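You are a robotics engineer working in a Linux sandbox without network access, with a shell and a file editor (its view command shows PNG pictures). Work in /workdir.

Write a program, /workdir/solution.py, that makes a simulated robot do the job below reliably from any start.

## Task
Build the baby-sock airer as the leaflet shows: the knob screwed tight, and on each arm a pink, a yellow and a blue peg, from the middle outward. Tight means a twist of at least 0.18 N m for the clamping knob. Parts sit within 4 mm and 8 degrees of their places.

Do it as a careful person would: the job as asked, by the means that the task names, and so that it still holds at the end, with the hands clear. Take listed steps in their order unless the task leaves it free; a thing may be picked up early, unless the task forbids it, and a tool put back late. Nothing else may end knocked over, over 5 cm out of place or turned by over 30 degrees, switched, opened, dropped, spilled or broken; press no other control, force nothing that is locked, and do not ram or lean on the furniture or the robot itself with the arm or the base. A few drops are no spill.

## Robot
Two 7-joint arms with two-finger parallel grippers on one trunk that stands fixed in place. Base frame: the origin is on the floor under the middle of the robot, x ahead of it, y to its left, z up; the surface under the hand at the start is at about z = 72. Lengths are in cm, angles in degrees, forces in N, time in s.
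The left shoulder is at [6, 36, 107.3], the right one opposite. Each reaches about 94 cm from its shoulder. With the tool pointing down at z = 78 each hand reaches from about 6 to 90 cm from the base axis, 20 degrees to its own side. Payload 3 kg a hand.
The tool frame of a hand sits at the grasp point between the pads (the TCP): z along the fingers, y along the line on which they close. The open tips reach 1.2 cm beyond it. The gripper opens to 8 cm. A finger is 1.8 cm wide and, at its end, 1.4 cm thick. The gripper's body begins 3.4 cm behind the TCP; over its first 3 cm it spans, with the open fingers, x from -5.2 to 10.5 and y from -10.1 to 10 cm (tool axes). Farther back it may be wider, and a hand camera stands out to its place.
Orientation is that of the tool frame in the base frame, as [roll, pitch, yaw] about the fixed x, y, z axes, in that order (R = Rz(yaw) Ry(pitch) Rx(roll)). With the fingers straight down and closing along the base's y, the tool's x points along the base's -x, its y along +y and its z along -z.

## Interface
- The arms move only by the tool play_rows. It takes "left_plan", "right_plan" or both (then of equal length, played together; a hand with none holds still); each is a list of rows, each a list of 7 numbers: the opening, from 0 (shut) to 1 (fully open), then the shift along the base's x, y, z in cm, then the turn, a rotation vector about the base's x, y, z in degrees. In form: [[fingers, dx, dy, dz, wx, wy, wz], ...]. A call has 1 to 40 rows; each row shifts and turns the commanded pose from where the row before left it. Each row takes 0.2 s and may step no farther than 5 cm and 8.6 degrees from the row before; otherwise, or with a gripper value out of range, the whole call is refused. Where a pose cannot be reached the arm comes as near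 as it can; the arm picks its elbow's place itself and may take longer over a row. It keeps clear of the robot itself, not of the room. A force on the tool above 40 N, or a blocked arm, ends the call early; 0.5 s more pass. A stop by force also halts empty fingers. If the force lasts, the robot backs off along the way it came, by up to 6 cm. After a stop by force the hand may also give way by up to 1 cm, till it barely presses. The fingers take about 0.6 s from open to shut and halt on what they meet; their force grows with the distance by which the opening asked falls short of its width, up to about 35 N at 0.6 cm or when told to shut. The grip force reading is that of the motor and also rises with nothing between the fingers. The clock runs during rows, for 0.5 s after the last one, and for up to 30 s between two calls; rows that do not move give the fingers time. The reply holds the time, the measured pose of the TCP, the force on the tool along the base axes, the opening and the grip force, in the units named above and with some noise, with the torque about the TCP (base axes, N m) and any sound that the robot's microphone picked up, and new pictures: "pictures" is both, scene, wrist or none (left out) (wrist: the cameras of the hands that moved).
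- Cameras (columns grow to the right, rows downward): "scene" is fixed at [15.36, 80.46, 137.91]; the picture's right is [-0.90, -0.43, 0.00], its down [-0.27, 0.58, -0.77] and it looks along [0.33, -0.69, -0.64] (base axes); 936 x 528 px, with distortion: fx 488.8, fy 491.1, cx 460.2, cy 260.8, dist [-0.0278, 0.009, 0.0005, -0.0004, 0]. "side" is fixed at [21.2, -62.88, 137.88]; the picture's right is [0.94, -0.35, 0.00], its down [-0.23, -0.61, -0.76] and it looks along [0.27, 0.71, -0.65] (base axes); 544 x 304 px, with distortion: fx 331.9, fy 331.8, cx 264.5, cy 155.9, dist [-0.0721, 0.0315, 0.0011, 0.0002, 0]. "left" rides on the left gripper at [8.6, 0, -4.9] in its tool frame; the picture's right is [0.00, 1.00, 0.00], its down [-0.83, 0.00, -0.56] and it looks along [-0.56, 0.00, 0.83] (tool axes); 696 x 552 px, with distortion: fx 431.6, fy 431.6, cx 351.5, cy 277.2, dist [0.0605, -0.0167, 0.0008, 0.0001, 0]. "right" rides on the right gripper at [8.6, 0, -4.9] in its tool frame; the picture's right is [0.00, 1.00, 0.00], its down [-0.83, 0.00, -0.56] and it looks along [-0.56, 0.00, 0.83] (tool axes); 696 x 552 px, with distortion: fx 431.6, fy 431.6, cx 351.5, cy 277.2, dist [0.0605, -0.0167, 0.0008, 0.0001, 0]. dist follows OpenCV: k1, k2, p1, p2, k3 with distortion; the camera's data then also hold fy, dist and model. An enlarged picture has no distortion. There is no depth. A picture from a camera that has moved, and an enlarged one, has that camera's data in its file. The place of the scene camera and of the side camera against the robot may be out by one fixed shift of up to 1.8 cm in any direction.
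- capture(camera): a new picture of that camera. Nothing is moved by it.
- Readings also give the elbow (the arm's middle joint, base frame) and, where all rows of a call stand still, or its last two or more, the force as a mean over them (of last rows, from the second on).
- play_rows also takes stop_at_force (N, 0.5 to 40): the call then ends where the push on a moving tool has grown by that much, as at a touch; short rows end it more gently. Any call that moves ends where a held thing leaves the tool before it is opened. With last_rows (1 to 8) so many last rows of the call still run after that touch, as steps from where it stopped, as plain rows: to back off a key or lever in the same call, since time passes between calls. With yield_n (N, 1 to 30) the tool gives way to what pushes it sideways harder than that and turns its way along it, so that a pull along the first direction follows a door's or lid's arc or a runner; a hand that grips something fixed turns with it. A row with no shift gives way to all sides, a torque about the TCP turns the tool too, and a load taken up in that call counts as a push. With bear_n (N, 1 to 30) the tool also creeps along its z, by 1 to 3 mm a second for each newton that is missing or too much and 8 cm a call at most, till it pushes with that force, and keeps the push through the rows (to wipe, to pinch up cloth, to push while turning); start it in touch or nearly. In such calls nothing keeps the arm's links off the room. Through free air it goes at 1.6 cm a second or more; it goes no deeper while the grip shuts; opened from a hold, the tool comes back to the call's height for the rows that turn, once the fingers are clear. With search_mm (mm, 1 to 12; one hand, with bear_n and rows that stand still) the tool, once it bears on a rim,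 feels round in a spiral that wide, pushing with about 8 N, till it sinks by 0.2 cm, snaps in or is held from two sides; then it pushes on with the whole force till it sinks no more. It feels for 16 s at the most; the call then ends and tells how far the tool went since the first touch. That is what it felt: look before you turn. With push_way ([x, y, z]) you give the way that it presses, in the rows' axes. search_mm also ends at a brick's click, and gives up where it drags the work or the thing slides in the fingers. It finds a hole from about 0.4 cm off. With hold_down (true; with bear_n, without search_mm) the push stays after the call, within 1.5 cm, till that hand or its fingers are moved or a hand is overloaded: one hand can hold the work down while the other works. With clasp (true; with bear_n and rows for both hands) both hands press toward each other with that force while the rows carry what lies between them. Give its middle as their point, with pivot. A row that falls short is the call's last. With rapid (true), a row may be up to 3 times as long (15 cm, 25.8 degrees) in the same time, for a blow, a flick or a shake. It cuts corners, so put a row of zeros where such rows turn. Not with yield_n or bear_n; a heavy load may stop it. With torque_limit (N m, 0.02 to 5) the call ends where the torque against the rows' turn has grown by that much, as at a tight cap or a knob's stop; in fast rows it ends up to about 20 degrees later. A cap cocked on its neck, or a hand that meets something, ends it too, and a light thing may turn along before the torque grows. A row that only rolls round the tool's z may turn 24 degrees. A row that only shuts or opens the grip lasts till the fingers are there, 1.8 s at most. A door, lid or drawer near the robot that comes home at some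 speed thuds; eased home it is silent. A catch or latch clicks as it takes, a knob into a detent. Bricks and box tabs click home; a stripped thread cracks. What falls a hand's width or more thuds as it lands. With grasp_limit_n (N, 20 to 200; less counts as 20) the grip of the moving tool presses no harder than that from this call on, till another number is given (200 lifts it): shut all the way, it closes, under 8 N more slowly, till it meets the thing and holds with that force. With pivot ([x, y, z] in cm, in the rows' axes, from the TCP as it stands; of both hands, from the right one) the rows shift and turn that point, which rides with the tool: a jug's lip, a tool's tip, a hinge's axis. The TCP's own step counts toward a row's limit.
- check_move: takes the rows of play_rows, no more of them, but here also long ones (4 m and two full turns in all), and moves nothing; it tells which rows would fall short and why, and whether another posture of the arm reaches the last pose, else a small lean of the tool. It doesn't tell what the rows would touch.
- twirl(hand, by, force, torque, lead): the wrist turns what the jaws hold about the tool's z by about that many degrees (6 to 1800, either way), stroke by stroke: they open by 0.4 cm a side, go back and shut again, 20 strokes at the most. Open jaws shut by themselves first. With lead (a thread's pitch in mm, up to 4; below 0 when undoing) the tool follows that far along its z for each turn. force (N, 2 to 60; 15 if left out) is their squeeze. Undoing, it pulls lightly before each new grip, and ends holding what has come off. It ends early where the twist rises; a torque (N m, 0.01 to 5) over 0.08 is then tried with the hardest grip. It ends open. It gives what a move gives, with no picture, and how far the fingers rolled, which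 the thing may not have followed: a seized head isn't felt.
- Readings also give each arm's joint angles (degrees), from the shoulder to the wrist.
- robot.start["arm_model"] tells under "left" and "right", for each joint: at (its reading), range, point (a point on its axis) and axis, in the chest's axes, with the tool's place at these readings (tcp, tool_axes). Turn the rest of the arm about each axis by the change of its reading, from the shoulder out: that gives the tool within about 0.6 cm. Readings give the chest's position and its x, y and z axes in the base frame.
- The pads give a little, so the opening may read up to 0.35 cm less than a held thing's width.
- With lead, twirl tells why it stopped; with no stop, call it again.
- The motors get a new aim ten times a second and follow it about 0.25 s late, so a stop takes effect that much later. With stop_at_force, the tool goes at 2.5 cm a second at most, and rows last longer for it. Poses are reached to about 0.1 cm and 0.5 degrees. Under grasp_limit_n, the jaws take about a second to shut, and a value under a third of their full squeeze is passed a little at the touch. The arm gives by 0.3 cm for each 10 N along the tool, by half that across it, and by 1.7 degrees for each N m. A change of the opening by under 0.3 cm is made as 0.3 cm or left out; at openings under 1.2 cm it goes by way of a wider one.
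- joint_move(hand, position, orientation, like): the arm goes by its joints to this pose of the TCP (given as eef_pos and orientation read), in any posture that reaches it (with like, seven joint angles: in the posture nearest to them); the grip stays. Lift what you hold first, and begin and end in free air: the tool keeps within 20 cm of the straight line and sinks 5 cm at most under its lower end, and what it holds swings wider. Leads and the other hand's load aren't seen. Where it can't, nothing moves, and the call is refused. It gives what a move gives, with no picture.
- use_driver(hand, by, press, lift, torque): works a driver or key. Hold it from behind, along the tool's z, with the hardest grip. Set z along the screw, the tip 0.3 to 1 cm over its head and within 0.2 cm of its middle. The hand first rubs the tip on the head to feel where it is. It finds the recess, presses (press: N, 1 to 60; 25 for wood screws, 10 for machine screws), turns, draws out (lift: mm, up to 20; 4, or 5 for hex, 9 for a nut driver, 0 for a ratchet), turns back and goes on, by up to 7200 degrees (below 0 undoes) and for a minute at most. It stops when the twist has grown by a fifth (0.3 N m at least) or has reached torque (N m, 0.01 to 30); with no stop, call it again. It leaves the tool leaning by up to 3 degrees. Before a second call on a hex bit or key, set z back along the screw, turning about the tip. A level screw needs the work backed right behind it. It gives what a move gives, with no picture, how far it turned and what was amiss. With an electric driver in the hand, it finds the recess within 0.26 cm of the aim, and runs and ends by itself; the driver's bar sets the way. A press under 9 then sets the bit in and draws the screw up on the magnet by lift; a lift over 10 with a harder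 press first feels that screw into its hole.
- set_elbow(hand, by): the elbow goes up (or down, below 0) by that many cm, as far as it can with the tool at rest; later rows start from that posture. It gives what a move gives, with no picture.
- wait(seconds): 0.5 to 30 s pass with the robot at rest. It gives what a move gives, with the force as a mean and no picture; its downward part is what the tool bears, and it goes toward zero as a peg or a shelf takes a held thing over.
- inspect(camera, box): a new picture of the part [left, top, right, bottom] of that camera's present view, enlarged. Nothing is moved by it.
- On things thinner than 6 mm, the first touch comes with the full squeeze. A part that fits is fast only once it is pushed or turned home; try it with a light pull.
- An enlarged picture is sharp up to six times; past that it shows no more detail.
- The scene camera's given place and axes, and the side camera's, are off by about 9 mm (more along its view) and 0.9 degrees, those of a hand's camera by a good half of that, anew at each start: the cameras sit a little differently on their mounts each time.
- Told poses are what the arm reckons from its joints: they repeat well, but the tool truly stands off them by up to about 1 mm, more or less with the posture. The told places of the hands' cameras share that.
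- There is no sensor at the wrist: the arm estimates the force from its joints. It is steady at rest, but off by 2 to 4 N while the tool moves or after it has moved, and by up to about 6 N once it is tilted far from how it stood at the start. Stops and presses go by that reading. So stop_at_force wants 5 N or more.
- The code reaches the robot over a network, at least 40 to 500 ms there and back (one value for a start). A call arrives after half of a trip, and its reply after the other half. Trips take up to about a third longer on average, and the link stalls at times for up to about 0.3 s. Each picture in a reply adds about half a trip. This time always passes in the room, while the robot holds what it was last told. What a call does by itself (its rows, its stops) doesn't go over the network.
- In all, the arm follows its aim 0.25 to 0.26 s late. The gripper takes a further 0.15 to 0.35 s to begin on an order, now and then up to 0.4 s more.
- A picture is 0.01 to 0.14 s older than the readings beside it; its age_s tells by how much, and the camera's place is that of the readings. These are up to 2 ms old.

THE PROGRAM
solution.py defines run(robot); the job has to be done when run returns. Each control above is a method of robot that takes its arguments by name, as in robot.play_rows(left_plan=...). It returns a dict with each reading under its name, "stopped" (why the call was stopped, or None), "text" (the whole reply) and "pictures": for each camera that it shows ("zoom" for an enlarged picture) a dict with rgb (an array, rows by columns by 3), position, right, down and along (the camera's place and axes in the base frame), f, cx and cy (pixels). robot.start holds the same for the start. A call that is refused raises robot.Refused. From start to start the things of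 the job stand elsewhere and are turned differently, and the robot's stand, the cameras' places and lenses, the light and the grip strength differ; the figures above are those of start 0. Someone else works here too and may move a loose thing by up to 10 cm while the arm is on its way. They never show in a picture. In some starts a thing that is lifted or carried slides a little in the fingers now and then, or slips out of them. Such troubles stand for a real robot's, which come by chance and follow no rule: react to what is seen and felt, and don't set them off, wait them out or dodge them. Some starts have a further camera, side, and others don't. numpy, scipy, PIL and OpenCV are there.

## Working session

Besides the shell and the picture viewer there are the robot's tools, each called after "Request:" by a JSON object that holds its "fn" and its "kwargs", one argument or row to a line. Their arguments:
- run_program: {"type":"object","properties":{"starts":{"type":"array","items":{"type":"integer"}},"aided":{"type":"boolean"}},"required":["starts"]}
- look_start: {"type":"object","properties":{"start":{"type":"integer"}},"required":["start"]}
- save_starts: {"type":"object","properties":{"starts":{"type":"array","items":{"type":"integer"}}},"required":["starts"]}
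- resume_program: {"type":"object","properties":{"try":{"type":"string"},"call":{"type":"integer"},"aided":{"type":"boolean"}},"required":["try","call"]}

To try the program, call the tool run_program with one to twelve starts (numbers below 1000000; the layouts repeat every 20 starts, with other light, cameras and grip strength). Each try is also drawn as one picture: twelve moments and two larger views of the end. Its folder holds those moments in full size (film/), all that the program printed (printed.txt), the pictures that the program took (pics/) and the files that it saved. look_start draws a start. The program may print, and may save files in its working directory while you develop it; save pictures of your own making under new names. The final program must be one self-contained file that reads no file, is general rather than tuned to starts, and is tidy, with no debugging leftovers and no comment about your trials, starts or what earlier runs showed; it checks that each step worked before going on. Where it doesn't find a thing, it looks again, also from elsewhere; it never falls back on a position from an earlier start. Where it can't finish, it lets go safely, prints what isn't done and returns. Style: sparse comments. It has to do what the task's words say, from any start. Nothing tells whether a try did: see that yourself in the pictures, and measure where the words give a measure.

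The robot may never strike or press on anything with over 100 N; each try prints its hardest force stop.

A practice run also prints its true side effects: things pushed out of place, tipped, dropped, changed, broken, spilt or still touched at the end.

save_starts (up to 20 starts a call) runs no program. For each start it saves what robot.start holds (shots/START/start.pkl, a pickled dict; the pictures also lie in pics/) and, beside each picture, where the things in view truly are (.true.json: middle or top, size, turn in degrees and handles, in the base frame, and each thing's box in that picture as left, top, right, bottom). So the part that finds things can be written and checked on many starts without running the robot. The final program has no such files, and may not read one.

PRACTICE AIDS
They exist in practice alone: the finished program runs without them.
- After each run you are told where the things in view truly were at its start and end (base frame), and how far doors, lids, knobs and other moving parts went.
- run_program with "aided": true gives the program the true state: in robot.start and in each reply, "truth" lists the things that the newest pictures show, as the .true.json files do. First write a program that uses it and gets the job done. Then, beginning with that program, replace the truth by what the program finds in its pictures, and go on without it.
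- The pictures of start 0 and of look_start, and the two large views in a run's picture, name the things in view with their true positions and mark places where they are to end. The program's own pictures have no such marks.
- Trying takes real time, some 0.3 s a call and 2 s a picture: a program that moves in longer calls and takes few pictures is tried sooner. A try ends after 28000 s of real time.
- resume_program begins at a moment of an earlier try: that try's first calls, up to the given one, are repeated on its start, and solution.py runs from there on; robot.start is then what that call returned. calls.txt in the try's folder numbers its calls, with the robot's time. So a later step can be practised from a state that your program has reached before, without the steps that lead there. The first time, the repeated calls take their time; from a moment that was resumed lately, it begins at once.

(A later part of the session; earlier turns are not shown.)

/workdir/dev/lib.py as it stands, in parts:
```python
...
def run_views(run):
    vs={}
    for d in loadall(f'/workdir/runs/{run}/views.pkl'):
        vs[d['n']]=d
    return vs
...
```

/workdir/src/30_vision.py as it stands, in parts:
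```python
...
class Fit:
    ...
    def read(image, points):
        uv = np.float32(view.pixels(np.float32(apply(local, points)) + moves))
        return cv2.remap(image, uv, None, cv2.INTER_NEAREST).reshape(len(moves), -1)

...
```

```bash
cd /workdir && cat src/70_world.py
```

```text
# ------------------------------------------------------------- the table top

# The share of its edge samples that a part has to show to be recognised.
ENOUGH = {FOOT: 0.4, DISH: 0.4, HUB: 0.25, KNOB: 0.35, ARM: 0.2, PEG: 0.07, MAST: 0.15}


class Table:
    """Where everything is, and what the pictures say about it."""

    def __init__(self):
        self.height = 72.0
        self.parts = []
        self.rack = self.tray = None

    def named(self, name):
        return [part for part in self.parts if part.name == name]

    def standing(self, pose, over=0.0):
        """The pose set level, this high over the table."""
        return shift(*pose[:2, 3], self.height + over) @ turn(z=yaw_of(pose))

    def solids(self, without=()):
        stands = [(shape, pose) for shape, pose in ((RACK, self.rack), (TRAY, self.tray)) if pose is not None]
        return [(p.shape, p.pose) for p in self.parts if p not in without and not p.lost] + stands

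    def screens(self, view, shape, pose, without=()):
        """What may stand between the camera and this shape."""
        middle, eye = apply(pose, shape.middle), view.pose[:3, 3]
        reach = norm(shape.high - shape.low) / 2
        sight = np.linspace(middle, eye, 20)
        near = []
        for other, where in self.solids(without):
            local = apply(inv(where), sight)
            if norm(local - np.clip(local, other.low, other.high), axis=1).min() < reach + 1:
                near.append((other, where))
        return near

    def clearance(self, points, without=()):
        least = points[:, 2].min() - self.height
        for shape, pose in self.solids(without):
            local = apply(inv(pose), points)
            local = local[((local > shape.low - 3) & (local < shape.high + 3)).all(1)]
            if len(local):
                least = min(least, shape.distance(local).min())
        return least

    def refit(self, view, part, sigma, offsets, variants=(), pivot=None):
        """Fit the part where it should be, and where a sweep of it and its variants puts it."""
        shape, screens = part.shape, self.screens(view, part.shape, part.pose, [part])
        result = fit([view], shape, part.pose, sigma, 0.3, screens, pivot)
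        if result.share < 0.9:
            for pose in [result.pose] + sweep([view], shape, [part.pose, *variants], offsets, screens):
                other = fit([view], shape, pose, sigma, 0.3, screens, pivot)
                if other.share > result.share + 0.03:
                    result = other
        dev_fit(view, part.name, part.shape, part.pose, result, screens)  #DEV
        return result

    def refit_peg(self, view, peg):
        """A peg in its slot either hangs by its head or stands on its neck."""
        screens, fits = self.screens(view, PEG, peg.pose, [peg]), []
        for height in (0, PEG_NECK):
            leaning = [peg.pose @ turn(*lean) @ shift(z=height) for lean in square(5, 5)]
            for pose in [peg.pose @ shift(z=height)] + sweep([view], PEG, leaning, square(0.1, 0.1), screens, 1):
                fits.append(fit([view], PEG, pose, (0.08, 0.08, 0.05, 3, 3, 1), 0.3, screens, -height * EZ))
        best = max(fits, key=lambda f: f.share)
        dev_fit(view, peg.name, PEG, peg.pose, best, screens)  #DEV
        return best

    def refit_airer(self, view):
        """Place the foot and all that it carries, which may have been pushed or turned."""
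        foot = self.named("foot")[0]
        airer = Group([(p.shape, inv(foot.pose) @ p.pose) for p in self.parts if p.seated or p is foot])
        poses = sweep([view], airer, [foot.pose @ turn(z=yaw) for yaw in np.arange(-45, 45, 1.5)], square(11, 0.3))
        poses += [nudge(foot.pose, np.r_[gap(foot.pose, pose)[:3], 0, 0, yaw])
                  for pose in poses[:1] for yaw in range(-40, 41, 10)]
        fits = [fit([view], airer, pose, (0.4, 0.4, 0.03, 0.05, 0.05, 3), 0.5) for pose in poses]
        best = max(fits, key=lambda f: f.share, default=None)
        if best: log("NOTE airer", round(best.share, 2), gap(foot.pose, best.pose))  #DEV
        if best and best.share > 0.55:
            foot.pose = self.standing(best.pose)
            return True
        return False

    def anchors(self, view, kind, height):
        """Groups of table points near which a part of this kind may lie."""
        size = np.sort(kind.shape.high - kind.shape.low)
        scale = view.f / (view.pose[2, 3] - height)
        mask = np.uint8(colour_mask(view, kind.colour))
        for part in self.parts:
            if part.kind.colour == kind.colour and not part.lost and not (part.shape is FOOT and part.seated):
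                outline = cv2.convexHull(np.int32(view.project(apply(part.pose, part.shape.points)).clip(-9e3, 9e3)))
                for thickness in (-1, int(0.8 * scale) + 1):
                    cv2.drawContours(mask, [outline], 0, 0, thickness)
        mask = cv2.morphologyEx(mask, cv2.MORPH_OPEN, np.ones((3, 3), np.uint8))
        for outline in cv2.findContours(mask, cv2.RETR_EXTERNAL, cv2.CHAIN_APPROX_SIMPLE)[0]:
            if cv2.contourArea(outline) < 0.05 * size[0] * size[1] * scale ** 2:
                continue
            flat = np.float32([view.at_height(uv, height)[:2] for uv in cv2.convexHull(outline)[:, 0]])
            centre, sides, _ = cv2.minAreaRect(flat)
            if max(sides) < 0.28 * size[2]:
                continue
            points = [centre]
            if max(sides) > size[2] + 4:
                grid = itertools.product(*(np.arange(max(a, -90), min(b, 90) + 2, 4.0)
                                           for a, b in zip(flat.min(0), flat.max(0))))
                points = [p for p in grid if cv2.pointPolygonTest(flat, tuple(map(float, p)), True) > -1]
            points = [p for p in points if 22 < p[0] < 76 and abs(p[1]) < 80]
            if 0 < len(points) < 40:
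                yield points

    def detect(self, view, kind):
        """Upright parts of this kind in the view that are not yet known."""
        shape, z, found = kind.shape, self.height + kind.height, []
        for points in self.anchors(view, kind, z + shape.middle[2]):
            poses = [shift(*p, z) @ turn(z=yaw) @ shift(*-shape.middle[:2])
                     for p in points for yaw in kind.yaws(kind.period)]
            for pose in sweep([view], shape, poses, square(2.3), colour=kind.colour):
                screens = self.screens(view, shape, pose)
                result = fit([view], shape, pose, (0.5, 0.5, 0.03, 0.7, 0.7, 5), 0.5, screens)
                if result.share > 0.6 and result.count > ENOUGH[shape] * len(shape.points):
                    if colour_share([view], kind.colour, apply(result.pose, shape.inner), screens) > 0.6:
                        found.append(result)
                        dev_fit(view, "detect " + kind.name, shape, pose, result, screens)  #DEV
        return found

    def suspects(self, view, part, niches):
        """Poses in which a view from above may show a lost part, the likeliest first."""
        shape, colour, z = part.shape, part.kind.colour, self.height + 0.3
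        screens = self.solids([part])
        guesses = sweep([view], shape, niches, square(0.6, 0.2), screens, colour=colour)
        points = sorted((np.r_[p, z] for group in self.anchors(view, part.kind, z + 1) for p in group),
                        key=lambda point: norm(point - part.middle))[:10]
        if shape in (MAST, ARM):
            points = [*points[:4], *(view.at_height(view.centre, z) + square(9, 9))]
        rest = view.without(screens)
        for i, point in enumerate(points):
            if all(norm(point - other) > 2 for other in points[:i]):
                poses = [shift(*point) @ pose for pose in part.kind.resting()]
                lifts = np.outer((0, 2, 7) if shape is PEG else (0, 2), unit(view.pose[:3, 3] - point))
                offsets = (square(4.5, 0.3) + lifts[:, None]).reshape(-1, 3)
                guesses += sweep([rest], shape, poses, offsets, keep=4, colour=colour)
        guesses = [g for g in guesses if not self.explained(view, apply(g, shape.probes), part)]

        def merit(guess):
            result = fit([view], shape, guess, (0.3, 0.3, 0.5, 6, 6, 6), 0.3, screens)
            unexplained = match(rest, shape, result.pose, np.zeros((1, 3)), screens, colour)[0]
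            return result.share * min(1, result.count / (ENOUGH[shape] * len(shape.points))) + unexplained

        guesses = distinct(shape, [(merit(guess), guess) for guess in guesses], 0.75, 20)
        for g in guesses[:5]: log("  suspect", round(merit(g), 2), apply(g, shape.middle), round(tilt_of(g)), round(yaw_of(g)))  #DEV
        return guesses

    def identify(self, views, part, guesses):
        """The pose of a lost part, from guesses that match the first of several views."""
        shape, colour = part.shape, part.kind.colour
        screens = self.solids([part])
        leans = [np.zeros(3)] + [apply(turn(z=a), EX * tilt) for a in range(0, 360, 90) for tilt in (9, 18, 30)]
        ranked = []
        for guess in guesses:
            middle = apply(guess, shape.middle)
            length = guess[:3, (shape.high - shape.low).argmax()]
            heading = turn(z=np.degrees(np.arctan2(length[1], length[0])))
            poses = [nudge(guess, np.r_[0, 0, 0, apply(heading, lean)], middle) for lean in leans]
            ray = unit(views[0].pose[:3, 3] - middle)
            offsets = np.vstack([square(0.5) + ray * t for t in np.arange(self.height + 0.4 - middle[2], 8, 0.35)])
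            ranked += sweep(views, shape, poses, offsets, keep=1, colour=colour)
        fits = [fit(views, shape, pose, (0.4, 0.4, 0.4, 6, 6, 6), 0.5, screens)
                for pose in sweep(views, shape, ranked, square(0), screens, 4, colour)]
        for f in fits: [dev_fit(v, "identify " + part.name, shape, f.pose, f, screens) for v in views[:3 if f.share == max(g.share for g in fits) else 0]]; log("  cand", round(f.share, 2), f.count, apply(f.pose, shape.middle), round(tilt_of(f.pose)), round(colour_share(views, colour, apply(f.pose, shape.inner), screens), 2))  #DEV
        fits = [f for f in fits if f.share > 0.58 and f.count > 2 * ENOUGH[shape] * len(shape.points)
                and (shape is MAST or colour_share(views, colour, apply(f.pose, shape.inner), screens) > 0.5)
                and not self.taken(apply(f.pose, shape.inner))]
        return max(fits, key=lambda f: f.share).pose if fits else None

    def explained(self, view, points, part):
        """Whether the view shows another part of the same kind at these points."""
        for other in self.named(part.name):
            if not other.lost:
                outline = cv2.convexHull(np.float32(view.project(apply(other.pose, other.shape.points))))
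                if np.mean([cv2.pointPolygonTest(outline, tuple(uv), False) > 0 for uv in view.project(points)]) > 0.7:
                    return True
        return False

    def taken(self, points):
        """Whether the points lie in a known part."""
        return any((shape.distance(apply(inv(pose), points)) < 0).mean() > 0.1 for shape, pose in self.solids())

    def add(self, name, pose):
        if name in self.missing() and not self.taken(apply(pose, KINDS[name].shape.inner)):
            self.parts.append(Part(KINDS[name], pose))

    def take_stock(self, views, least):
        for name in ("foot", "dish", "hub", "knob", "arm"):
            if name in self.missing():
                found = [result for view in views for result in self.detect(view, KINDS[name])]
                for result in sorted(found, key=lambda result: -result.share):
                    if result.share > least:
                        self.add(name, result.pose)

    def missing(self):
        return [name for name, count in NEEDED.items() if len(self.named(name)) < count]

    def find_tray(self, views):
        """The mast mirrors the room, so it is found by way of the tray that holds it."""
        middle = views[-1].at_height(views[-1].centre, self.height)
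        poses = sweep(views[:1], TRAY, [shift(*middle) @ turn(z=yaw) for yaw in np.arange(-90, 90, 1.5)], square(15, 0.3))
        fits = [fit(views, TRAY, pose, (0.5, 0.5, 0.05, 0.1, 0.1, 2), 0.5, self.solids()) for pose in poses]
        best = max(fits, key=lambda f: f.share, default=None)
        if not best or best.share < 0.5:
            return
        ranked = []
        for pose in turned(self.standing(best.pose), 2):
            upright = pose @ shift(*HOLDER, TRAY_FLOOR)
            result = fit(views, MAST, upright, (0.1, 0.1, 0.1, 0.5, 0.5, 1), 0.3, [(TRAY, pose)])
            log("  detect tray", round(best.share, 2), "mast", round(result.share, 2), upright[:3, 3])  #DEV
            ranked.append((result.share, pose, result.pose))
        share, self.tray, mast = max(ranked, key=lambda entry: entry[0])
        if share > 0.45:
            self.add("mast", mast)

    def find_rack(self, views):
        """Fit the rack round the coloured heads, and read which peg hangs in each slot."""
        view, top = views[0], self.height + RACK_TOP
        mask = np.uint8(np.any([colour_mask(view, colour) for colour in ("pink", "blue")], axis=0))
        _, _, sizes, spots = cv2.connectedComponentsWithStats(cv2.erode(mask, np.ones((5, 5), np.uint8)))
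        spots = np.array([view.at_height(uv, top + 1) for uv in spots[1:]]).reshape(-1, 3)
        near = norm(spots[:, None] - spots, axis=2) < 16
        if not len(spots):
            return
        spots = spots[near[near.sum(1).argmax()]]
        middle = (spots.min(0) + spots.max(0)) / 2
        poses = [shift(*middle[:2], self.height) @ turn(z=yaw) for yaw in np.arange(-90, 90, 1.5)]
        fits = [fit([view], FULL_RACK, pose, (0.5, 0.5, 0.1, 0.2, 0.2, 3), 0.3)
                for pose in sweep(views, FULL_RACK, sweep([view], FULL_RACK, poses, square(6)), square(4.5))]
        for f in fits: dev_fit(view, "rack", FULL_RACK, f.pose, f, [])  #DEV
        best = max(fits, key=lambda f: f.share, default=None)
        if best and best.share > 0.6:
            rack = self.standing(best.pose)
            for slot in RACK_SLOTS:
                pose = rack @ shift(*slot, RACK_TOP) @ turn(z=90)
                votes = {colour: colour_share(views, colour, apply(pose, PEG_FACE)) for colour in SLOTS}
                colour = max(votes, key=votes.get)
                log("  detect slot", slot, colour, votes[colour])  #DEV
                if votes[colour] > 0.2:
                    self.add(f"{colour} peg", pose)
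            beside = sum(apply(inv(rack), arm.middle)[0] for arm in self.named("arm"))
            self.rack = rack @ turn(z=180 * (beside < 0))
```

```bash
cd /workdir && cat src/30_vision.py src/40_kin.py
```

```text
# ------------------------------------------------------------------ vision

class View:
    """An undistorted picture and the pose of the camera that took it."""

    def __init__(self, picture, mount=np.eye(4)):
        rgb, self.f = np.ascontiguousarray(picture["rgb"]), picture["f"]
        self.centre = np.array([picture["cx"], picture["cy"]], float) - 0.5
        if "dist" in picture:
            lens = np.diag([self.f, picture.get("fy", self.f), 1.0])
            lens[:2, 2] = self.centre
            ideal = lens.copy()
            ideal[1, 1] = self.f
            rgb = cv2.undistort(rgb, lens, np.array(picture["dist"], float), None, ideal)
        self.rgb = rgb
        self.size = np.array(rgb.shape[1::-1])
        axes = np.c_[picture["right"], picture["down"], picture["along"]]
        self.told = shift(*picture["position"])
        self.told[:3, :3] = Rotation.from_matrix(axes).as_matrix()
        self.pose = self.told @ mount
        self.blurs, self.fields, self.masks = {}, {}, {}
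        self.known = np.zeros(rgb.shape[:2], np.uint8)

    def without(self, solids):
        """This view, with the edges of the solids left out of all matching."""
        rest = copy.copy(self)
        rest.fields, rest.known = {}, self.known.copy()
        for shape, pose in solids:
            trace = Trace(self, shape, inv(self.pose) @ pose, solids)
            for u, v in trace.uv.round().astype(int).tolist():
                cv2.circle(rest.known, (u, v), round(0.3 * trace.scale), 1, -1)
        return rest

    def blurred(self, sigma):
        if sigma not in self.blurs:
            self.blurs[sigma] = cv2.GaussianBlur(self.rgb.astype(np.float32), (0, 0), sigma)
        return self.blurs[sigma]

    def pixels(self, local):
        return local[..., :2] / np.maximum(local[..., 2:], 0.1) * self.f + self.centre

    def project(self, points):
        return self.pixels(apply(inv(self.pose), points))

    def inside(self, uv, margin=3):
        return ((uv >= margin) & (uv < self.size - 1 - margin)).all(-1)

    def at_height(self, uv, z):
        ray = self.pose[:3, :3] @ np.r_[(uv - self.centre) / self.f, 1]
        return self.pose[:3, 3] + ray * (z - self.pose[2, 3]) / min(ray[2], -1e-3)

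    def sample(self, uv, sigma):
        grid = np.float32(uv).reshape(len(uv), -1, 2)
        values = cv2.remap(self.blurred(sigma), grid, None, cv2.INTER_LINEAR,
                           borderMode=cv2.BORDER_REPLICATE)
        return values.reshape(*uv.shape[:-1], 3)

    def unhidden(self, points, screens):
        return ~hidden_by(screens, points, self.pose[:3, 3])


class Trace:
    """The edges of one shape that a view should show, and what it shows there."""

    def __init__(self, view, shape, local, screens=(), most=None):
        self.view = view
        eye = inv(local)[:3, 3]
        points, shown = shape.contour(eye)
        if most:
            shown &= np.arange(len(shown)) * 0.618034 % 1 < most / max(shown.sum(), 1)
        shown &= view.inside(view.pixels(apply(local, points)))
        shown[shown] = ~shape.hides(points[shown], eye)
        shown[shown] = view.unhidden(apply(view.pose @ local, points[shown]), screens)
        self.index = np.flatnonzero(shown)
        self.points = points[shown]
        self.uv = view.pixels(apply(local, self.points))
        ahead = view.pixels(apply(local, self.points + 0.01 * shape.along[shown]))
        self.along = unit(ahead - self.uv)
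        self.across = self.along[:, ::-1] * [1, -1]
        self.scale = view.f / max(apply(local, shape.middle)[2], 5.0)

    def measure(self, reach):
        """Find up to four edges across each sample, within reach (cm)."""
        count = len(self.uv)
        self.found, self.weight = np.zeros((count, 4)), np.zeros((count, 4))
        if not count:
            return
        step = max(1, round(reach * self.scale / 14))
        half = max(4, int(reach * self.scale / step)) + 2
        across = np.arange(-half, half + 1)[:, None, None] * step * self.across[:, None, None]
        along = np.arange(-2, 3)[:, None] * max(1.5, step * 0.7) * self.along[:, None, None]
        profile = self.view.sample(self.uv[:, None, None] + across + along, 0.7 * step).mean(2)
        slope = norm(profile[:, 2:] - profile[:, :-2], axis=2)
        left, mid, right = slope[:, :-2], slope[:, 1:-1], slope[:, 2:]
        contrast = mid * 170 / (profile[:, 2:-2].mean(2) + 50)
        peak = np.where((mid >= left) & (mid > right) & (contrast > 6), contrast, 0)
        # Sharpening leaves weak echoes beside a strong edge.
        peak[peak < 0.3 * cv2.dilate(peak, np.ones((1, 9 if step == 1 else 3), np.uint8))] = 0
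        fine = (left - right) / (2 * np.minimum(left + right - 2 * mid, -1e-6))
        place = (np.arange(2 - half, half - 1) + np.clip(fine, -0.5, 0.5)) * step
        best = np.argsort(-peak, axis=1)[:, :4]
        strength = np.take_along_axis(peak, best, 1)
        self.found = np.take_along_axis(place, best, 1)
        self.weight = strength / (strength + 12)

    def travel(self, local):
        return ((self.view.pixels(apply(local, self.points)) - self.uv) * self.across).sum(1)

    def misses(self, local, width):
        """Distance (cm) to the likeliest edge of each sample, and the trust in it."""
        miss = (self.travel(local)[:, None] - self.found) / self.scale
        width = max(width, 0.8 / self.scale)
        trust = self.weight / (1 + (miss / width) ** 2) ** 2
        rows, best = np.arange(len(miss)), trust.argmax(1)
        return miss[rows, best], trust[rows, best]

    def hits(self, local):
        miss = np.abs(self.travel(local)[:, None] - self.found)
        return ((miss < max(1.3, 0.04 * self.scale)) & (self.weight > 0)).any(1)


def solve(pairs, locate, sigma, reach):
    """Fit parameters, with prior spread sigma about 0, to edges in pictures.

    pairs lists (view, shape, screens); locate maps the parameters to the pose
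    of each shape in its camera. Returns the parameters, their covariance, and
    for each pair which of its edge samples were found.
    """
    sigma = np.asarray(sigma, float)
    x, prior = np.zeros(len(sigma)), np.diag(sigma ** -2.0)
    stages = [r for r in (1.2, 0.8, 0.5, 0.3, 0.2) if r < reach]
    for r in [reach] + stages + [0.12, 0.08]:
        traces = [Trace(v, s, local, screens) for (v, s, screens), local in zip(pairs, locate(x))]
        for trace in traces:
            trace.measure(r)
        jacobian = np.array([
            np.concatenate([t.travel(local) / t.scale for t, local in zip(traces, locate(x + d))])
            for d in np.eye(len(x)) * 1e-3]).T / 1e-3
        for width in r * np.array([0.7, 0.7, 0.5, 0.5, 0.35, 0.35]):
            both = [t.misses(local, width) for t, local in zip(traces, locate(x))]
            miss, trust = (np.concatenate(column) for column in zip(*both))
            weighted = jacobian.T * trust / max(1.5 * width, 0.04) ** 2
            normal = weighted @ jacobian + prior
            x = x - np.linalg.solve(normal, weighted @ miss + prior @ x)
    return x, inv(normal), [t.hits(local) for t, local in zip(traces, locate(x))]


class Fit:
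    def __init__(self, pose, hits, spread):
        self.pose, self.count, self.spread = pose, len(hits), spread
        self.share = hits.sum() / max(len(hits), 25)


def fit(views, shape, pose, sigma, reach, screens=(), pivot=None):
    """The pose near this one that best explains the edges in the views."""
    pivot = apply(pose, shape.middle if pivot is None else pivot)

    def locate(x):
        errors = np.vstack([np.zeros(3), x[6:].reshape(-1, 3)])
        return [inv(view.pose) @ shift(*error) @ nudge(pose, x, pivot) for view, error in zip(views, errors)]

    pairs = [(view, shape, [*view.fingers, *screens]) for view in views]
    x, cov, hits = solve(pairs, locate, [*sigma] + [0.02] * 3 * (len(views) - 1), reach)
    return Fit(nudge(pose, x, pivot), np.concatenate(hits), np.sqrt(np.diag(cov)))


def edge_directions(view, sigma):
    """Per pixel, the doubled angle of the edge near it, as a vector."""
    if sigma not in view.fields:
        picture = np.log(view.blurred(max(0.8, sigma * 0.6)) + 40)
        gx, gy = (cv2.Sobel(picture, -1, *d, scale=1 / 8) for d in ((1, 0), (0, 1)))
        field = np.dstack([(gx * gx - gy * gy).sum(2), (2 * gx * gy).sum(2), (gx * gx + gy * gy).sum(2)])
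        field[view.known > 0] = 0
        field = cv2.GaussianBlur(field / (np.sqrt(field[..., 2:]) + 1e-4), (0, 0), sigma)
        view.fields[sigma] = field[..., :2] / (field[..., 2:] + 0.05 / sigma)
    return view.fields[sigma]


def match(view, shape, pose, offsets, screens, colour):
    """How well the shape matches the picture at each offset from the pose."""
    local = inv(view.pose) @ pose
    trace = Trace(view, shape, local, [*view.fingers, *screens], most=130)
    if len(trace.uv) < 12:
        return np.zeros(len(offsets))
    moves = np.float32(offsets @ view.pose[:3, :3])[:, None]

    def read(image, points):
        uv = np.float32(view.pixels(np.float32(apply(local, points)) + moves))
        return cv2.remap(image, uv, None, cv2.INTER_NEAREST).reshape(len(moves), -1)

    field = edge_directions(view, 1.3 ** max(0, round(np.log(0.13 * trace.scale) / np.log(1.3))))
    nx, ny = trace.across.T
    wanted = np.float32(np.c_[nx * nx - ny * ny, 2 * nx * ny]).ravel()
    scores = read(field, trace.points) @ wanted / (len(nx) + 12)
    if colour in (*PALETTE, "white"):
        scores *= np.minimum(1, 0.2 + read(np.uint8(colour_mask(view, colour)), shape.probes).mean(1))
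    return scores


def square(radius, step=0.25, heights=(0,)):
    steps = np.arange(-round(radius / step), round(radius / step) + 1) * step
    return np.array(list(itertools.product(steps, steps, heights)))


def sweep(views, shape, poses, offsets, screens=(), keep=3, colour=None):
    """Try each pose at each offset; return those that match best."""
    ranked = []
    for pose in poses:
        scores = np.mean([match(view, shape, pose, offsets, screens, colour) for view in views], axis=0)
        ranked.append((scores.max(), shift(*offsets[scores.argmax()]) @ pose))
    return distinct(shape, ranked, 0.1, keep)


def distinct(shape, ranked, least, keep):
    """Of (score, pose) pairs, the best poses that differ from one another."""
    kept = []
    for score, pose in sorted(ranked, key=lambda entry: -entry[0]):
        if score < least or len(kept) == keep:
            break
        if all(norm(apply(pose, shape.corners) - apply(p, shape.corners), axis=1).max() > 0.7 for p in kept):
            kept.append(pose)
    return kept


# Colours as (log red/green, log blue/green), less those of the table's wood.
PALETTE = {"wood": (0, 0), "neutral": (-0.21, 0.41), "green": (-0.48, 0.32),
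           "pink": (0.2, 0.5), "yellow": (-0.05, -0.43), "blue": (-0.6, 0.68)}


def tones(view):
    level = np.log(view.blurred(1.4) + 6)
    return np.dstack([level[..., 0] - level[..., 1], level[..., 2] - level[..., 1], level[..., 1]])


def wood_tone(view):
    tone = tones(view).reshape(-1, 3)
    wooden = (tone[:, 0] > 0.03) & (tone[:, 0] - tone[:, 1] > 0.45)
    return np.median(tone[wooden] if wooden.any() else tone, axis=0), wooden.mean()


def colour_mask(view, colour):
    if not view.masks:
        own, share = wood_tone(view)
        tone = tones(view) - (own if share > 0.25 else view.hand.wood)
        labels = np.argmin([norm(tone[..., :2] - c, axis=2) for c in PALETTE.values()], axis=0)
        view.masks = {name: labels == i for i, name in enumerate(PALETTE)}
        view.masks["metal"] = view.masks["neutral"]
        view.masks["white"] = view.masks["neutral"] & (tone[..., 2] > 0.15)
        view.masks["yellow"] |= view.masks["wood"] & (tone[..., 1] < -0.1) & (tone[..., 0] < -0.05)
    return view.masks[colour]


def colour_share(views, colour, points, screens=()):
    """The share of the points, as far as they show, that have this colour."""
    hits = []
    for view in views:
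        uv = view.project(points)
        u, v = uv[view.inside(uv) & view.unhidden(points, [*view.fingers, *screens])].round().astype(int).T
        hits += list(colour_mask(view, colour)[v, u])
    return np.mean(hits) if hits else 0.0


# -------------------------------------------------------------- kinematics

class Kinematics:
    """The arm's joints, for many postures at once; angles in degrees."""

    def __init__(self, model, chest):
        self.rest = np.array(model["at"], float)
        self.low, self.high = np.array(model["range"], float).T
        self.points = apply(chest, model["point"])
        self.axes = unit(np.array(model["axis"]) @ chest[:3, :3].T)
        tool = shift(*model["tcp"])
        tool[:3, :3] = Rotation.from_matrix(np.transpose(model["tool_axes"])).as_matrix()
        self.tool = chest @ tool
        self.shoulder = self.points[0]

    def forward(self, joints):
        pose = np.tile(np.eye(4), (len(joints), 1, 1))
        points, axes = [], []
        for point, axis, angle in zip(self.points, self.axes, np.radians(joints - self.rest).T):
            points.append(pose[:, :3, :3] @ point + pose[:, :3, 3])
            axes.append(pose[:, :3, :3] @ axis)
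            link = np.tile(np.eye(4), (len(joints), 1, 1))
            link[:, :3, :3] = Rotation.from_rotvec(angle[:, None] * axis).as_matrix()
            link[:, :3, 3] = point - link[:, :3, :3] @ point
            pose = pose @ link
        return pose @ self.tool, np.stack(points, 1), np.stack(axes, 1)

    def seed(self, goals):
        """Elbow-up postures that face the goals."""
        def bearing(v):
            return np.degrees(np.arctan2(v[..., 1], v[..., 0]))

        swing = bearing(goals[:, :3, 3] - self.shoulder) - bearing(self.tool[:3, 3] - self.shoulder)
        spin = goals[:, :3, :3] @ self.tool[:3, :3].T
        yaw = np.degrees(np.arctan2(spin[:, 1, 0] - spin[:, 0, 1], spin[:, 0, 0] + spin[:, 1, 1]))
        joints = np.tile(self.rest, (len(goals), 1))
        joints[:, 0] += swing * np.sign(self.axes[0, 2])
        middle = (self.low[6] + self.high[6]) / 2
        joints[:, 6] = middle + wrap(joints[:, 6] + (yaw - swing) * np.sign(self.axes[6, 2]) - middle)
        return joints

    def inverse(self, goals):
        """Elbow-up postures for the goals, and how awkward each is (inf: no way)."""
        goals = np.reshape(goals, (-1, 4, 4))
        joints = self.seed(goals)
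        for i in range(28):
            pose, points, axes = self.forward(joints)
            spin = Rotation.from_matrix(goals[:, :3, :3] @ pose[:, :3, :3].transpose(0, 2, 1))
            miss = np.c_[goals[:, :3, 3] - pose[:, :3, 3], 30 * spin.as_rotvec()]
            rates = np.concatenate([np.cross(axes, pose[:, None, :3, 3] - points), 30 * axes], 2)
            wish = np.zeros_like(joints)
            wish[:, 2] = -np.radians(joints[:, 2]) * (0.6 if i < 20 else 0)
            rest = miss - np.einsum("nj,njk->nk", wish, rates)
            gram = rates.transpose(0, 2, 1) @ rates + 0.5 * np.eye(6)
            step = wish + (rates @ np.linalg.solve(gram, rest[..., None]))[..., 0]
            joints = joints + np.degrees(step) / np.maximum(1, np.abs(step).max(1, keepdims=True) / 0.3)
            joints[:, 3] = np.clip(joints[:, 3], 32, 200)
        room = np.minimum(joints - self.low, self.high - joints) - (5, 5, 5, -8, 10, 8, 12)
        cost = np.maximum(0, 1 - room / 20).sum(1)
        cost += np.maximum(0, joints[:, 3] - 169) * 0.8 + np.maximum(0, 70 - joints[:, 3]) * 0.12
        cost[(room.min(1) < 0) | (joints[:, 3] < 44) | (norm(miss, axis=1) > 0.1)] = np.inf
        return joints, cost

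    def reaches(self, goals):
        return np.isfinite(self.inverse(goals)[1]).all()
```

```bash
cd /workdir && cat dev/make.sh dev/ed.py dev/lib.py dev/sf.py dev/sum.py dev/arms.py; ls dev; ls runs | tail -15
```

```text
#!/bin/bash
cd /workdir
if [ "$1" = final ]; then cat src/*.py | grep -v '#DEV' > solution.py; else cat src/*.py $1 > solution.py; fi
python3 -c "import ast;ast.parse(open('/workdir/solution.py').read())" && wc -l solution.py

def sub(f,a,b):
    f='/workdir/src/'+f; s=open(f).read(); assert s.count(a)==1,(f,a,s.count(a)); open(f,'w').write(s.replace(a,b))
def between(f,a,b,new):
    f='/workdir/src/'+f; s=open(f).read(); i=s.index(a); j=s.index(b,i) if b else len(s); open(f,'w').write(s[:i]+new+s[j:])
import glob, pickle, sys, time
for f in sorted(glob.glob('/workdir/src/*.py')): exec(compile(open(f).read(), f, 'exec'))
np.set_printoptions(precision=3,suppress=True,linewidth=200)
def draw(view, items, screens=(), k=1):
    im = cv2.resize(view.rgb, None, fx=k, fy=k, interpolation=cv2.INTER_CUBIC)
    for shape, pose in items:
        local = inv(view.pose)@pose
        t = Trace(view, shape, local, [s for s in screens if s[1] is not pose]); t.measure(0.08); h=t.hits(local)
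        for uv,ok in zip(t.uv,h): cv2.circle(im, tuple(np.round(((uv+.5)*k-.5)*16).astype(int)), 20, (0,0,255) if ok else (255,0,0), -1, cv2.LINE_AA, 4)
    return im
def sheet(ims, cols, w=620, out='/tmp/m.png'):
    h=int(w*ims[0].shape[0]/ims[0].shape[1]); ims=[cv2.resize(i,(w,h),interpolation=cv2.INTER_AREA) for i in ims]
    while len(ims)%cols: ims.append(ims[0]*0)
    cv2.imwrite(out,np.vstack([np.hstack(ims[i:i+cols]) for i in range(0,len(ims),cols)])[:,:,::-1])
DEV['on']=False
import json, re
def loadall(f):
    out=[]
    with open(f,'rb') as h:
        while True:
            try: out.append(pickle.load(h))
            except EOFError: return out
class FakeHand: pass
def run_views(run):
    vs={}
    for d in loadall(f'/workdir/runs/{run}/views.pkl'):
        vs[d['n']]=d
    return vs
def get_view(run,n,mount=None):
    d=run_views(run)[n]
    fs=sorted((g for g in glob.glob(f'/workdir/runs/{run}/pics/*.png')), key=lambda g:int(g.split('/')[-1].split('_')[0]))
    ns=list(run_views(run)); f=fs[-len(ns):][ns.index(n)]
    pic=dict(d['pic']); pic['rgb']=cv2.imread(f)[:,:,::-1]
    v=View(pic,d['mount'] if mount is None else mount); v.n=n; v.width=d['width']; v.age=pic.get('age_s')
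    v.hand=FakeHand(); v.hand.name=d['hand']; v.hand.wood=d['wood'] if d['wood'] is not None else wood_tone(v)[0]
    v.tool=v.told@inv(CAMERA); v.fingers=[(FINGER, v.tool @ turn(z=a) @ shift(y=v.width / 2)) for a in (0, 180)]
    return v
def show_fits(run, ns, cols=2, w=700):
    fits=loadall(f'/workdir/runs/{run}/fits.pkl'); ims=[]
    for n in ns:
        v=get_view(run,n); im=v.rgb.copy()
        for f in fits:
            if f['n']==n:
                v.pose=f['cam']; keep=v.rgb; v.blurred(0.7)
                local=inv(v.pose)@f['pose']; t=Trace(v,globals()[f['shape']],local,[(globals()[s],p) for s,p in f['screens']]); t.measure(0.08); h=t.hits(local)
                for uv,ok in zip(t.uv,h): cv2.circle(im, tuple(np.round(uv*16).astype(int)), 20, (0,0,255) if ok else (255,0,0), -1, cv2.LINE_AA, 4)
        cv2.putText(im,str(n),(8,28),0,0.9,(0,0,0),2); ims.append(im)
    sheet(ims,cols,w)
def truth(i):
    seen={}
    for f in glob.glob(f'/workdir/shots/{i%20}/pics/*.true.json'):
        for t in json.load(open(f))['things']: seen[(t['name'],tuple(t['centre']))]=t
    out=[]
    for t in seen.values():
        x,y,z=t['centre']; n=t['name']; r=turn(z=t['yaw'])
        if 'foot' in n: out.append((FOOT,shift(x,y,72)@r))
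        if 'dish' in n: out.append((DISH,shift(x,y,72.5)@r))
        if 'mast' in n: out.append((MAST,shift(x,y,72.5)@r))
        if 'hub' in n: out.append((HUB,shift(x,y,72.5)@r))
        if ' arm' in n: out.append((ARM,shift(x,y,74.9)@r@shift(-5.6)))
        if 'peg' in n: out.append((PEG,shift(x,y,78.7)@r))
    return out
exec(open('/workdir/dev/lib.py').read())
def draw_fits(run,n):
    v=get_view(run,n); im=v.rgb.copy()
    for f in loadall(f'/workdir/runs/{run}/fits.pkl'):
        if f['n']==n and '-raw' not in sys.argv:
            v.pose=f['cam']; local=inv(v.pose)@f['pose']; t=Trace(v,globals()[f['shape']],local,[(globals()[s],p) for s,p in f['screens']]); t.measure(0.08); h=t.hits(local)
            for uv,ok in zip(t.uv,h): cv2.circle(im, tuple(np.round(uv*16).astype(int)), 22, (0,0,255) if ok else (255,0,0), -1, cv2.LINE_AA, 4)
    cv2.putText(im,f'{run.split("start")[1]}:{n}',(8,32),0,1,(0,0,0),2); return im
if __name__=='__main__':
  ims=[]
  for a in sys.argv[1:]:
    if 'start' in a: run=a
    elif a!='-raw': ims.append(draw_fits(run,int(a)))
  sheet(ims,1 if len(ims)==1 else 2 if len(ims) in (2,4) else 3,640 if len(ims) in (1,2,4) else 500)
import sys,glob,re
import numpy as np
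for d in sorted(glob.glob(f'/workdir/runs/{sys.argv[1]}_start*'),key=lambda d:int(d.split('start')[1])):
    L=open(d+'/log.txt').read().splitlines(); print('##',d.split('/')[-1],L[-1][:12],'jiggles',sum('JIGGLE 0' in l for l in L),'+',sum('JIGGLE' in l and 'JIGGLE 0' not in l for l in L),'neck',sum(bool(re.search(r'lower \[.* 1\.[0-4]\d? *\] \[',l)) for l in L))
    for l in L:
        m=re.search(r'fit \d+ (.*) share ([\d.]+) of \d+ moved \[(.*?)\]',l)
        show=any(k in l for k in ('SETBACK','DROP','FOUND','] find','NOTE')) or ('twirl' in l and '-t' in sys.argv) or re.search(r'stopped in.*(limit|blocked|left the|leav)',l)
        if m and 'detect' not in l and 'rack' not in l and 'identify' not in l and '-f' in sys.argv:
            v=np.array(m[3].split(),float); show=show or float(m[2])<0.62 or np.linalg.norm(v[:3])>1.3 or np.linalg.norm(v[3:])>6
        if show: print('  ',re.sub(r' +',' ',l)[:200])
import glob,re,sys,numpy as np
np.set_printoptions(precision=2,suppress=True,linewidth=200)
name=sys.argv[2]; n=0
for f in sorted(glob.glob(f'/workdir/runs/{sys.argv[1]}_*/log.txt')):
    for k,sec in enumerate([s for s in open(f).read().split('=====') if s.startswith(' '+name)]):
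        low=[float(m.split()[2]) for m in re.findall(r'lower \[(.*?)\]',sec)]; n+=1
        if len(low)>1 or (low and low[0]>0.12+0.75*(name=='knob')):
            c=re.findall(r'choose \w+ (\w+) \S+ lean (\d+) \d+ yaw (\S+)',sec)[-1]
            print(f.split('/')[-2],k,c,low,[re.sub(' +',' ',x) for x in re.findall(r'fit \d+ (\w+ share \S+ of \d+ moved \[.*?\])',sec)[1:3]])
print(n)
arms.py
ba.py
base.py
dry.py
dryall.sh
ed.py
fing.py
fing2.py
fits.py
lib.py
lines.npy
make.sh
mont.py
mounts.pkl
replay.py
rough.py
sf.py
sum.py
x_lean.py
011_start7
011_start8
011_start9
012_start21
012_start25
012_start26
012_start27
012_start30
012_start32
012_start35
012_start36
012_start37
012_start42
012_start44
012_start59
```

```bash
cd /workdir && grep -n "=====" runs/012_start44/log.txt | head -12; sed -n '/===== knob/,+22p' runs/012_start44/log.txt | cut -c1-220; grep "part \|tray" runs/012_start44/log.txt | head -14
```

```text
70:[9 23] ===== dish
90:[22 76] ===== mast
109:[34 94] ===== hub
130:[47 113] ===== arm
152:[61 138] ===== arm
173:[74 164] ===== arm
194:[87 183] ===== arm
219:[102 206] ===== knob
[102 206] ===== knob
[102 206] choose knob left 4.2 lean 23 22 yaw -120 site [0.1  0.18 1.86] spare 1.3 short 0
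[103 210]     . play_ r 12 [ 39.97 -49.85 107.95] F [ 0.9 -0.2 -0.3] w 3.75 q [-11 -33 -10 149  -6  64 -17]  
[104 214]     . play_ l 15 [66.44 19.06 78.27] F [ 0.8 -0.8  0.8] w 4.34 q [  2  42  10 102  20  46  59]  
[105 214]   fit 105 knob share 0.77 of 202 moved [-0.03 -0.09  0.32 -0.42 -0.83  0.05] at [66.32 18.72 73.89]
[106 217]     . play_ l 9 [66.43 18.93 74.6 ] F [0.1 0.2 1.5] w 4.34 q [  3  47  10 100  21  42  57]  
[106 217]   grasp miss [-0.01 -0.03  0.06 -0.01 -0.3  -0.18]
[107 219]     . play_ l 1 [66.43 18.93 74.63] F [ 0.3 -0.3  1.6] w 2.76 q [  2  47  10 100  21  42  57]  
[108 220]     . play_ l 3 [66.39 18.91 76.92] F [-0.2 -0.1 -3.1] w 2.76 q [  2  44  10 102  22  44  57]  
[109 223]     . play_ l 9 [60.69  8.84 95.2 ] F [-0.1  1.4 -3.8] w 2.91 q [  9  20  13 111  22  54  71]  
[110 223]   fit 110 knob share 0.40 of 133 moved [ -0.04  -0.23   0.89 -16.58   7.99   0.14] at [60.6   8.42 95.34]
[110 223]   fit 110 mast share 0.19 of 85 moved [ 1.03  0.1   0.19 -0.    0.12 -3.05] at [60.27  5.91 82.24]
[111 224]     . play_ l 4 [59.33  6.05 99.14] F [0.5 1.2 0. ] w 0.0 q [ 11  17  14 110  22  57  75] stopped in row 3 (left hand): the held thing left the tool; the commanded p {'heard': 'thud'}
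[111 224] DROP knob [59.22  5.84 98.4 ]
[111 224] SETBACK the knob left the fingers
[111 224] find knob [59.22  5.84 98.4 ]
[112 226]     . play_ l 3 [ 59.66   6.56 105.04] F [-0.4 -0.2 -0.6] w 8.0 q [ 11  14  14 105  18  65  76]  
[114 231]     . play_ l 6 [ 59.18  27.32 104.54] F [-0.4  0.7  0.5] w 8.0 q [ -2   0   3 124  34  60  72]  
[115 231]   suspect 1.05 [63.99  9.99 73.39] 180 180
[115 231]   suspect 1.03 [63.78  9.97 75.24] 0 0
[115 231]   suspect 0.86 [64.29  9.39 73.99] 111 132
[115 231]   suspect 0.85 [63.78  9.97 75.89] 111 120
[116 237]     . play_ l 20 [ 61.73  13.84 103.08] F [ 0.7  0.8 -1.6] w 8.0 q [  7  16  18 103 -11  70 -30]  
[9 23]   detect tray 0.8 mast 0.74 [49.1  23.14 72.5 ]
[9 23]   detect tray 0.8 mast 0.14 [66.69 40.29 72.5 ]
[9 23] part foot [59.23  6.02 74.32] 2.9 0.0
[9 23] part dish [63.03 35.08 73.38] 0.0 0.1
[9 23] part hub [49.5  30.56 73.57] 52.6 0.0
[9 23] part knob [66.35 18.8  73.57] 3.6 1.4
[9 23] part arm [ 62.26 -28.4   74.45] 0.6 0.1
[9 23] part arm [ 62.2  -22.39  74.45] 0.6 0.1
[9 23] part arm [ 62.39 -40.4   74.43] 0.6 0.2
[9 23] part arm [ 62.33 -34.36  74.39] 0.6 3.1
[9 23] part mast [49.17 23.06 80.88] 0.2 0.7
[9 23] part pink peg [ 45.23 -41.53  76.45] 90.8 0.0
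[9 23] part yellow peg [ 45.18 -37.53  76.45] 90.8 0.0
[9 23] part blue peg [ 45.13 -33.53  76.45] 90.8 0.0
```

Request:
{"fn": "look_start", "kwargs": {
  "start": 4
}}

```text
t: 0.0
left_eef_pos: [60.46, 15.41, 102.01]
left_orientation: [-180.0, 0.0, -180.0]
left_ft_force: [0.0, 0.0, 0.0]
left_torque: [0.0, 0.0, 0.0]
left_gripper_width: 8.0
left_grasp_force: 0.0
left_joint angles: [15.8, 8.8, 5.1, 115.1, -1.0, 56.1, 21.4]
left_elbow: [18.28, 31.82, 137.29]
right_eef_pos: [53.86, -39.24, 103.49]
right_orientation: [-180.0, 0.0, -180.0]
right_ft_force: [0.0, 0.0, 0.0]
right_torque: [0.0, 0.0, 0.0]
right_gripper_width: 8.0
right_grasp_force: 0.0
right_joint angles: [-4.1, -9.2, 0.2, 134.7, 0.1, 54.4, -4.0]
right_elbow: [9.12, -36.2, 139.8]
chest position: [0.0, -0.0, 107.3]
chest axes: [[1.0, 0.0004, 0.0], [-0.0004, 1.0, 0.0], [0.0, 0.0, 1.0]]
pictures: runs/013_start4/pics/000_scene.png, runs/013_start4/pics/000_right.png, runs/013_start4/pics/000_left.png, runs/013_start4/pics/000_side.png
```

```bash
cd /workdir && python3 dev/sf.py 012_start44 5 8 105 110 -raw 2>&1 | tail -3; grep -n "fit .* detect knob\|calibrate" runs/012_start44/log.txt | cut -c1-200; python3 - <<'E'
exec(open('/workdir/dev/lib.py').read())
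print([(n,d['hand']) for n,d in run_views('012_start44').items()][:10])
E
```

```text
2:[2 2] calibrate left [-0.26 -0.13  0.04 -0.09 -0.37 -0.36] [0.] [0.95 1.  ]
3:[3 2] calibrate right [-0.26  0.14 -0.04 -0.11 -0.15 -0.14] [0.] [0.96 1.  ]
13:[3 2]   fit 2 detect knob share 0.84 of 238 moved [ 0.02 -0.   -0.02  0.2   1.37  3.61] at [66.35 18.8  73.57]
14:[3 2]   fit 3 detect knob share 0.69 of 215 moved [ 0.03  0.28 -0.01  0.26 -0.26  0.35] at [66.06 19.29 73.58]
25:[9 23] calibrate left [-0.23 -0.13  0.03 -0.04 -0.53 -0.31] [-0.04] [0.97 1.   0.89 1.   0.93 1.   0.77 1.   0.89 0.83 0.83 0.86 0.81 0.81 0.74]
26:[9 23] calibrate right [-0.25  0.09 -0.01 -0.44 -0.18 -0.1 ] [0.04] [0.96 1.   1.   1.   0.99 1.   0.9  0.91 0.74 0.94 0.95 0.97 0.99 0.19 0.78 0.96 0.95 0.  ]
[(2, 'left'), (3, 'right'), (5, 'left'), (6, 'right'), (8, 'left'), (9, 'right'), (12, 'left'), (17, 'left'), (22, 'left'), (24, 'left')]
```

View /tmp/m.png

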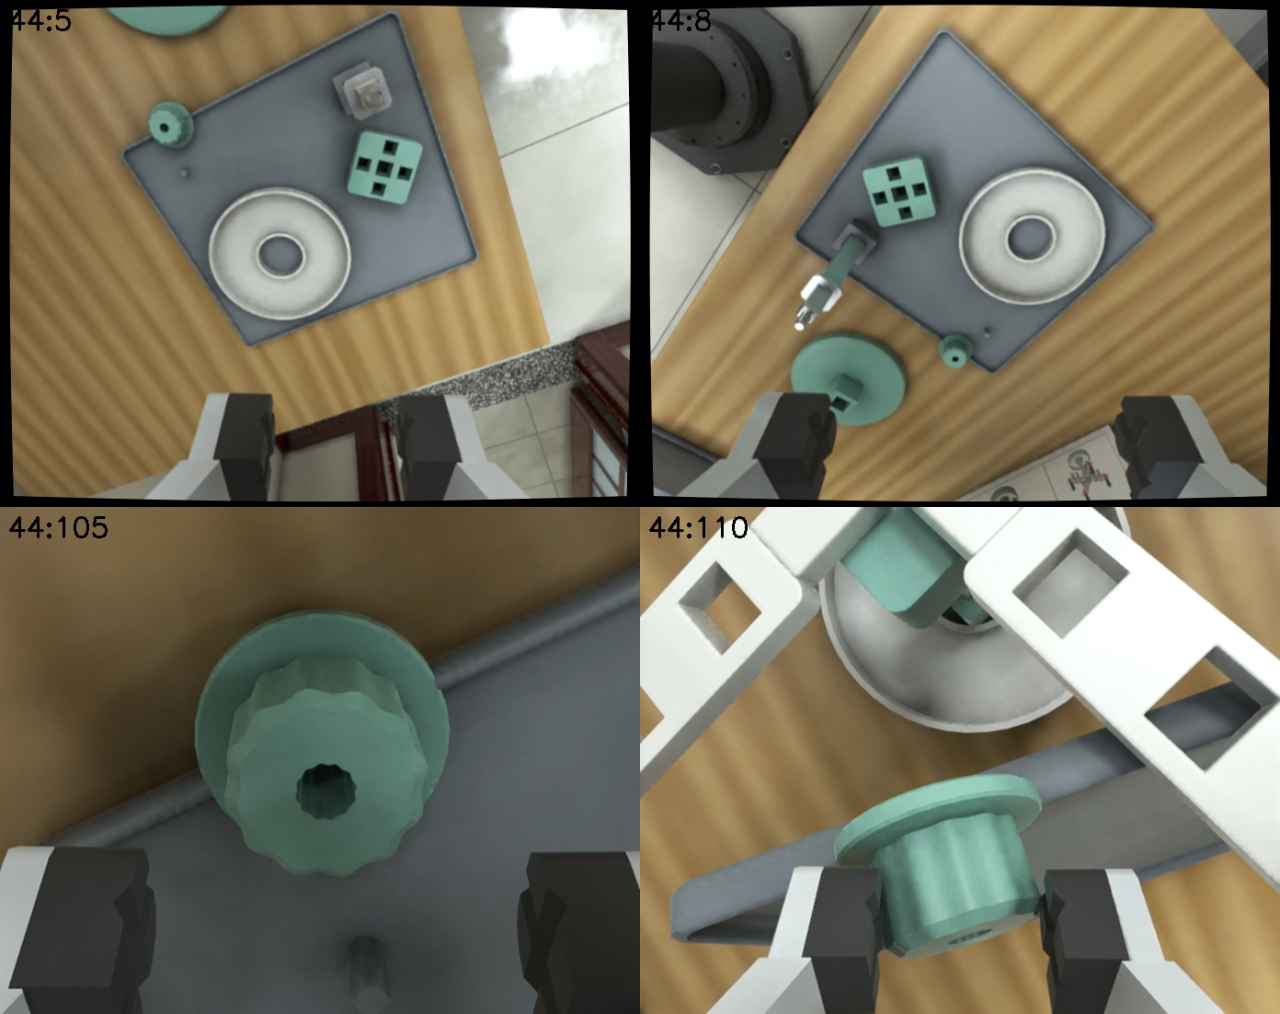

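```bash
cd /workdir && ls -d runs/*_start4 runs/*_start24 2>/dev/null; for d in runs/*_start4; do echo $d; [ -f $d/log.txt ] && sed -n '/===== knob/,+14p' $d/log.txt | cut -c1-200; done; sed -n 70,92p runs/012_start44/log.txt | cut -c1-200; head -30 runs/012_start44/calls.txt | cut -c1-150
```

```text
runs/005_start4
runs/007_start4
runs/008_start4
runs/013_start4
runs/005_start4
runs/007_start4
runs/008_start4
runs/013_start4
[9 23] ===== dish
[9 23] choose dish left 0.15 lean 0 0 yaw 120 site [-0.    0.    1.72] spare 1.3 short 0
[10 55]     . play_ r 7 [ 39.98 -49.93 107.89] F [ 0.1  0.8 -0.4] w 6.97 q [ -7 -34 -14 149  -8  64 -15]  
[11 57]     . play_ l 7 [63.07 35.05 81.28] F [ 0.   0.7 -0.5] w 6.73 q [  2  28   0 122   0  30 -59]  
[12 57]   fit 12 dish share 0.97 of 380 moved [-0.01 -0.01  0.07 -0.05  0.14  0.  ] at [63.03 35.07 73.45]
[13 61]     . play_ l 15 [63.12 34.98 74.44] F [ 0.5  0.9 -0.3] w 6.73 q [  1  38   0 120   0  23 -59]  
[13 61]   grasp miss [-0.09  0.09 -0.16  0.04  0.04 -0.3 ]
[14 63]     . play_ l 1 [63.1  34.97 74.44] F [0.  0.7 0.7] w 5.36 q [  1  38   0 120   0  23 -59]  
[15 64]     . play_ l 3 [63.09 34.99 76.69] F [ 0.6  0.1 -1.6] w 5.36 q [  1  34   0 121   0  25 -59]  
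[16 68]     . play_ l 13 [57.94 -0.45 87.58] F [-0.2  1.2  0.4] w 5.36 q [ 23  30  13 108 -10  43 -60]  
[17 68]   fit 17 dish share 0.94 of 169 moved [-0.01 -0.02  0.02  0.06  0.05  0.  ] at [58.03 -0.3  86.62]
[17 68]   fit 17 foot share 0.97 of 118 moved [ 0.06 -0.22  0.01  0.29  0.04  0.69] at [59.3   5.8  74.33]
[18 70]     . play_ l 9 [59.24  5.69 79.04] F [-0.6 -0.5  0.2] w 5.36 q [ 19  37  11 112 -12  32 -64]  
[18 70]   line up [-0.04 -0.03  3.55]
[19 74]     . play_ l 13 [59.31  5.64 75.55] F [ 0.7 -0.6  1.7] w 5.36 q [ 20  41   9 110 -13  30 -63] stopped in row 13 (left hand): the force on the tool changed by as much as  
[19 74]   lower [ 0.06 -0.02  0.06] [ 0.7 -0.6  1.7]
[20 75]     . play_ l 1 [59.3   5.75 75.55] F [ 0.7 -0.6  0.9] w 6.35 q [ 20  41   9 110 -13  29 -63]  
[21 76]     . play_ l 4 [59.28  5.74 82.55] F [-0.3 -0.5 -0.4] w 6.35 q [ 18  32  12 113 -11  36 -64]  
[22 76]   fit 22 dish share 0.92 of 339 moved [ 0.06  0.08  0.04 -0.23  0.03  0.  ] at [59.36  5.88 74.56]
[22 76]   seated [-0.01  0.1   0.04 -0.19 -0.13 -0.  ] 0.92
[22 76] ===== mast
[22 76] choose mast left 0.17 lean 1 0 yaw 90 site [ 0.    0.   14.05] spare 1.3 short 0
[23 78]     . play_ l 6 [49.13 23.08 93.49] F [ 1.  -0.6  0. ] w 2.67 q [  6  -4  11 146   1  37 -74]  
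1 2.2 s play_rows
2 2.3 s capture
3 2.7 s capture
4 19.1 s play_rows
5 19.2 s capture
6 19.4 s capture
7 23.1 s play_rows
8 23.1 s capture
9 23.3 s capture
10 55.3 s play_rows
11 57.4 s play_rows
12 57.5 s capture
13 61.1 s play_rows
14 62.8 s play_rows
15 64.0 s play_rows
16 67.5 s play_rows
17 67.6 s capture
18 70.3 s play_rows
19 73.6 s play_rows
20 74.7 s play_rows
21 76.0 s play_rows
22 76.2 s capture
23 78.2 s play_rows
24 78.3 s inspect
25 82.0 s play_rows
26 83.2 s play_rows
27 84.6 s play_rows
28 86.8 s play_rows
29 87.0 s inspect
30 88.3 s play_rows
```

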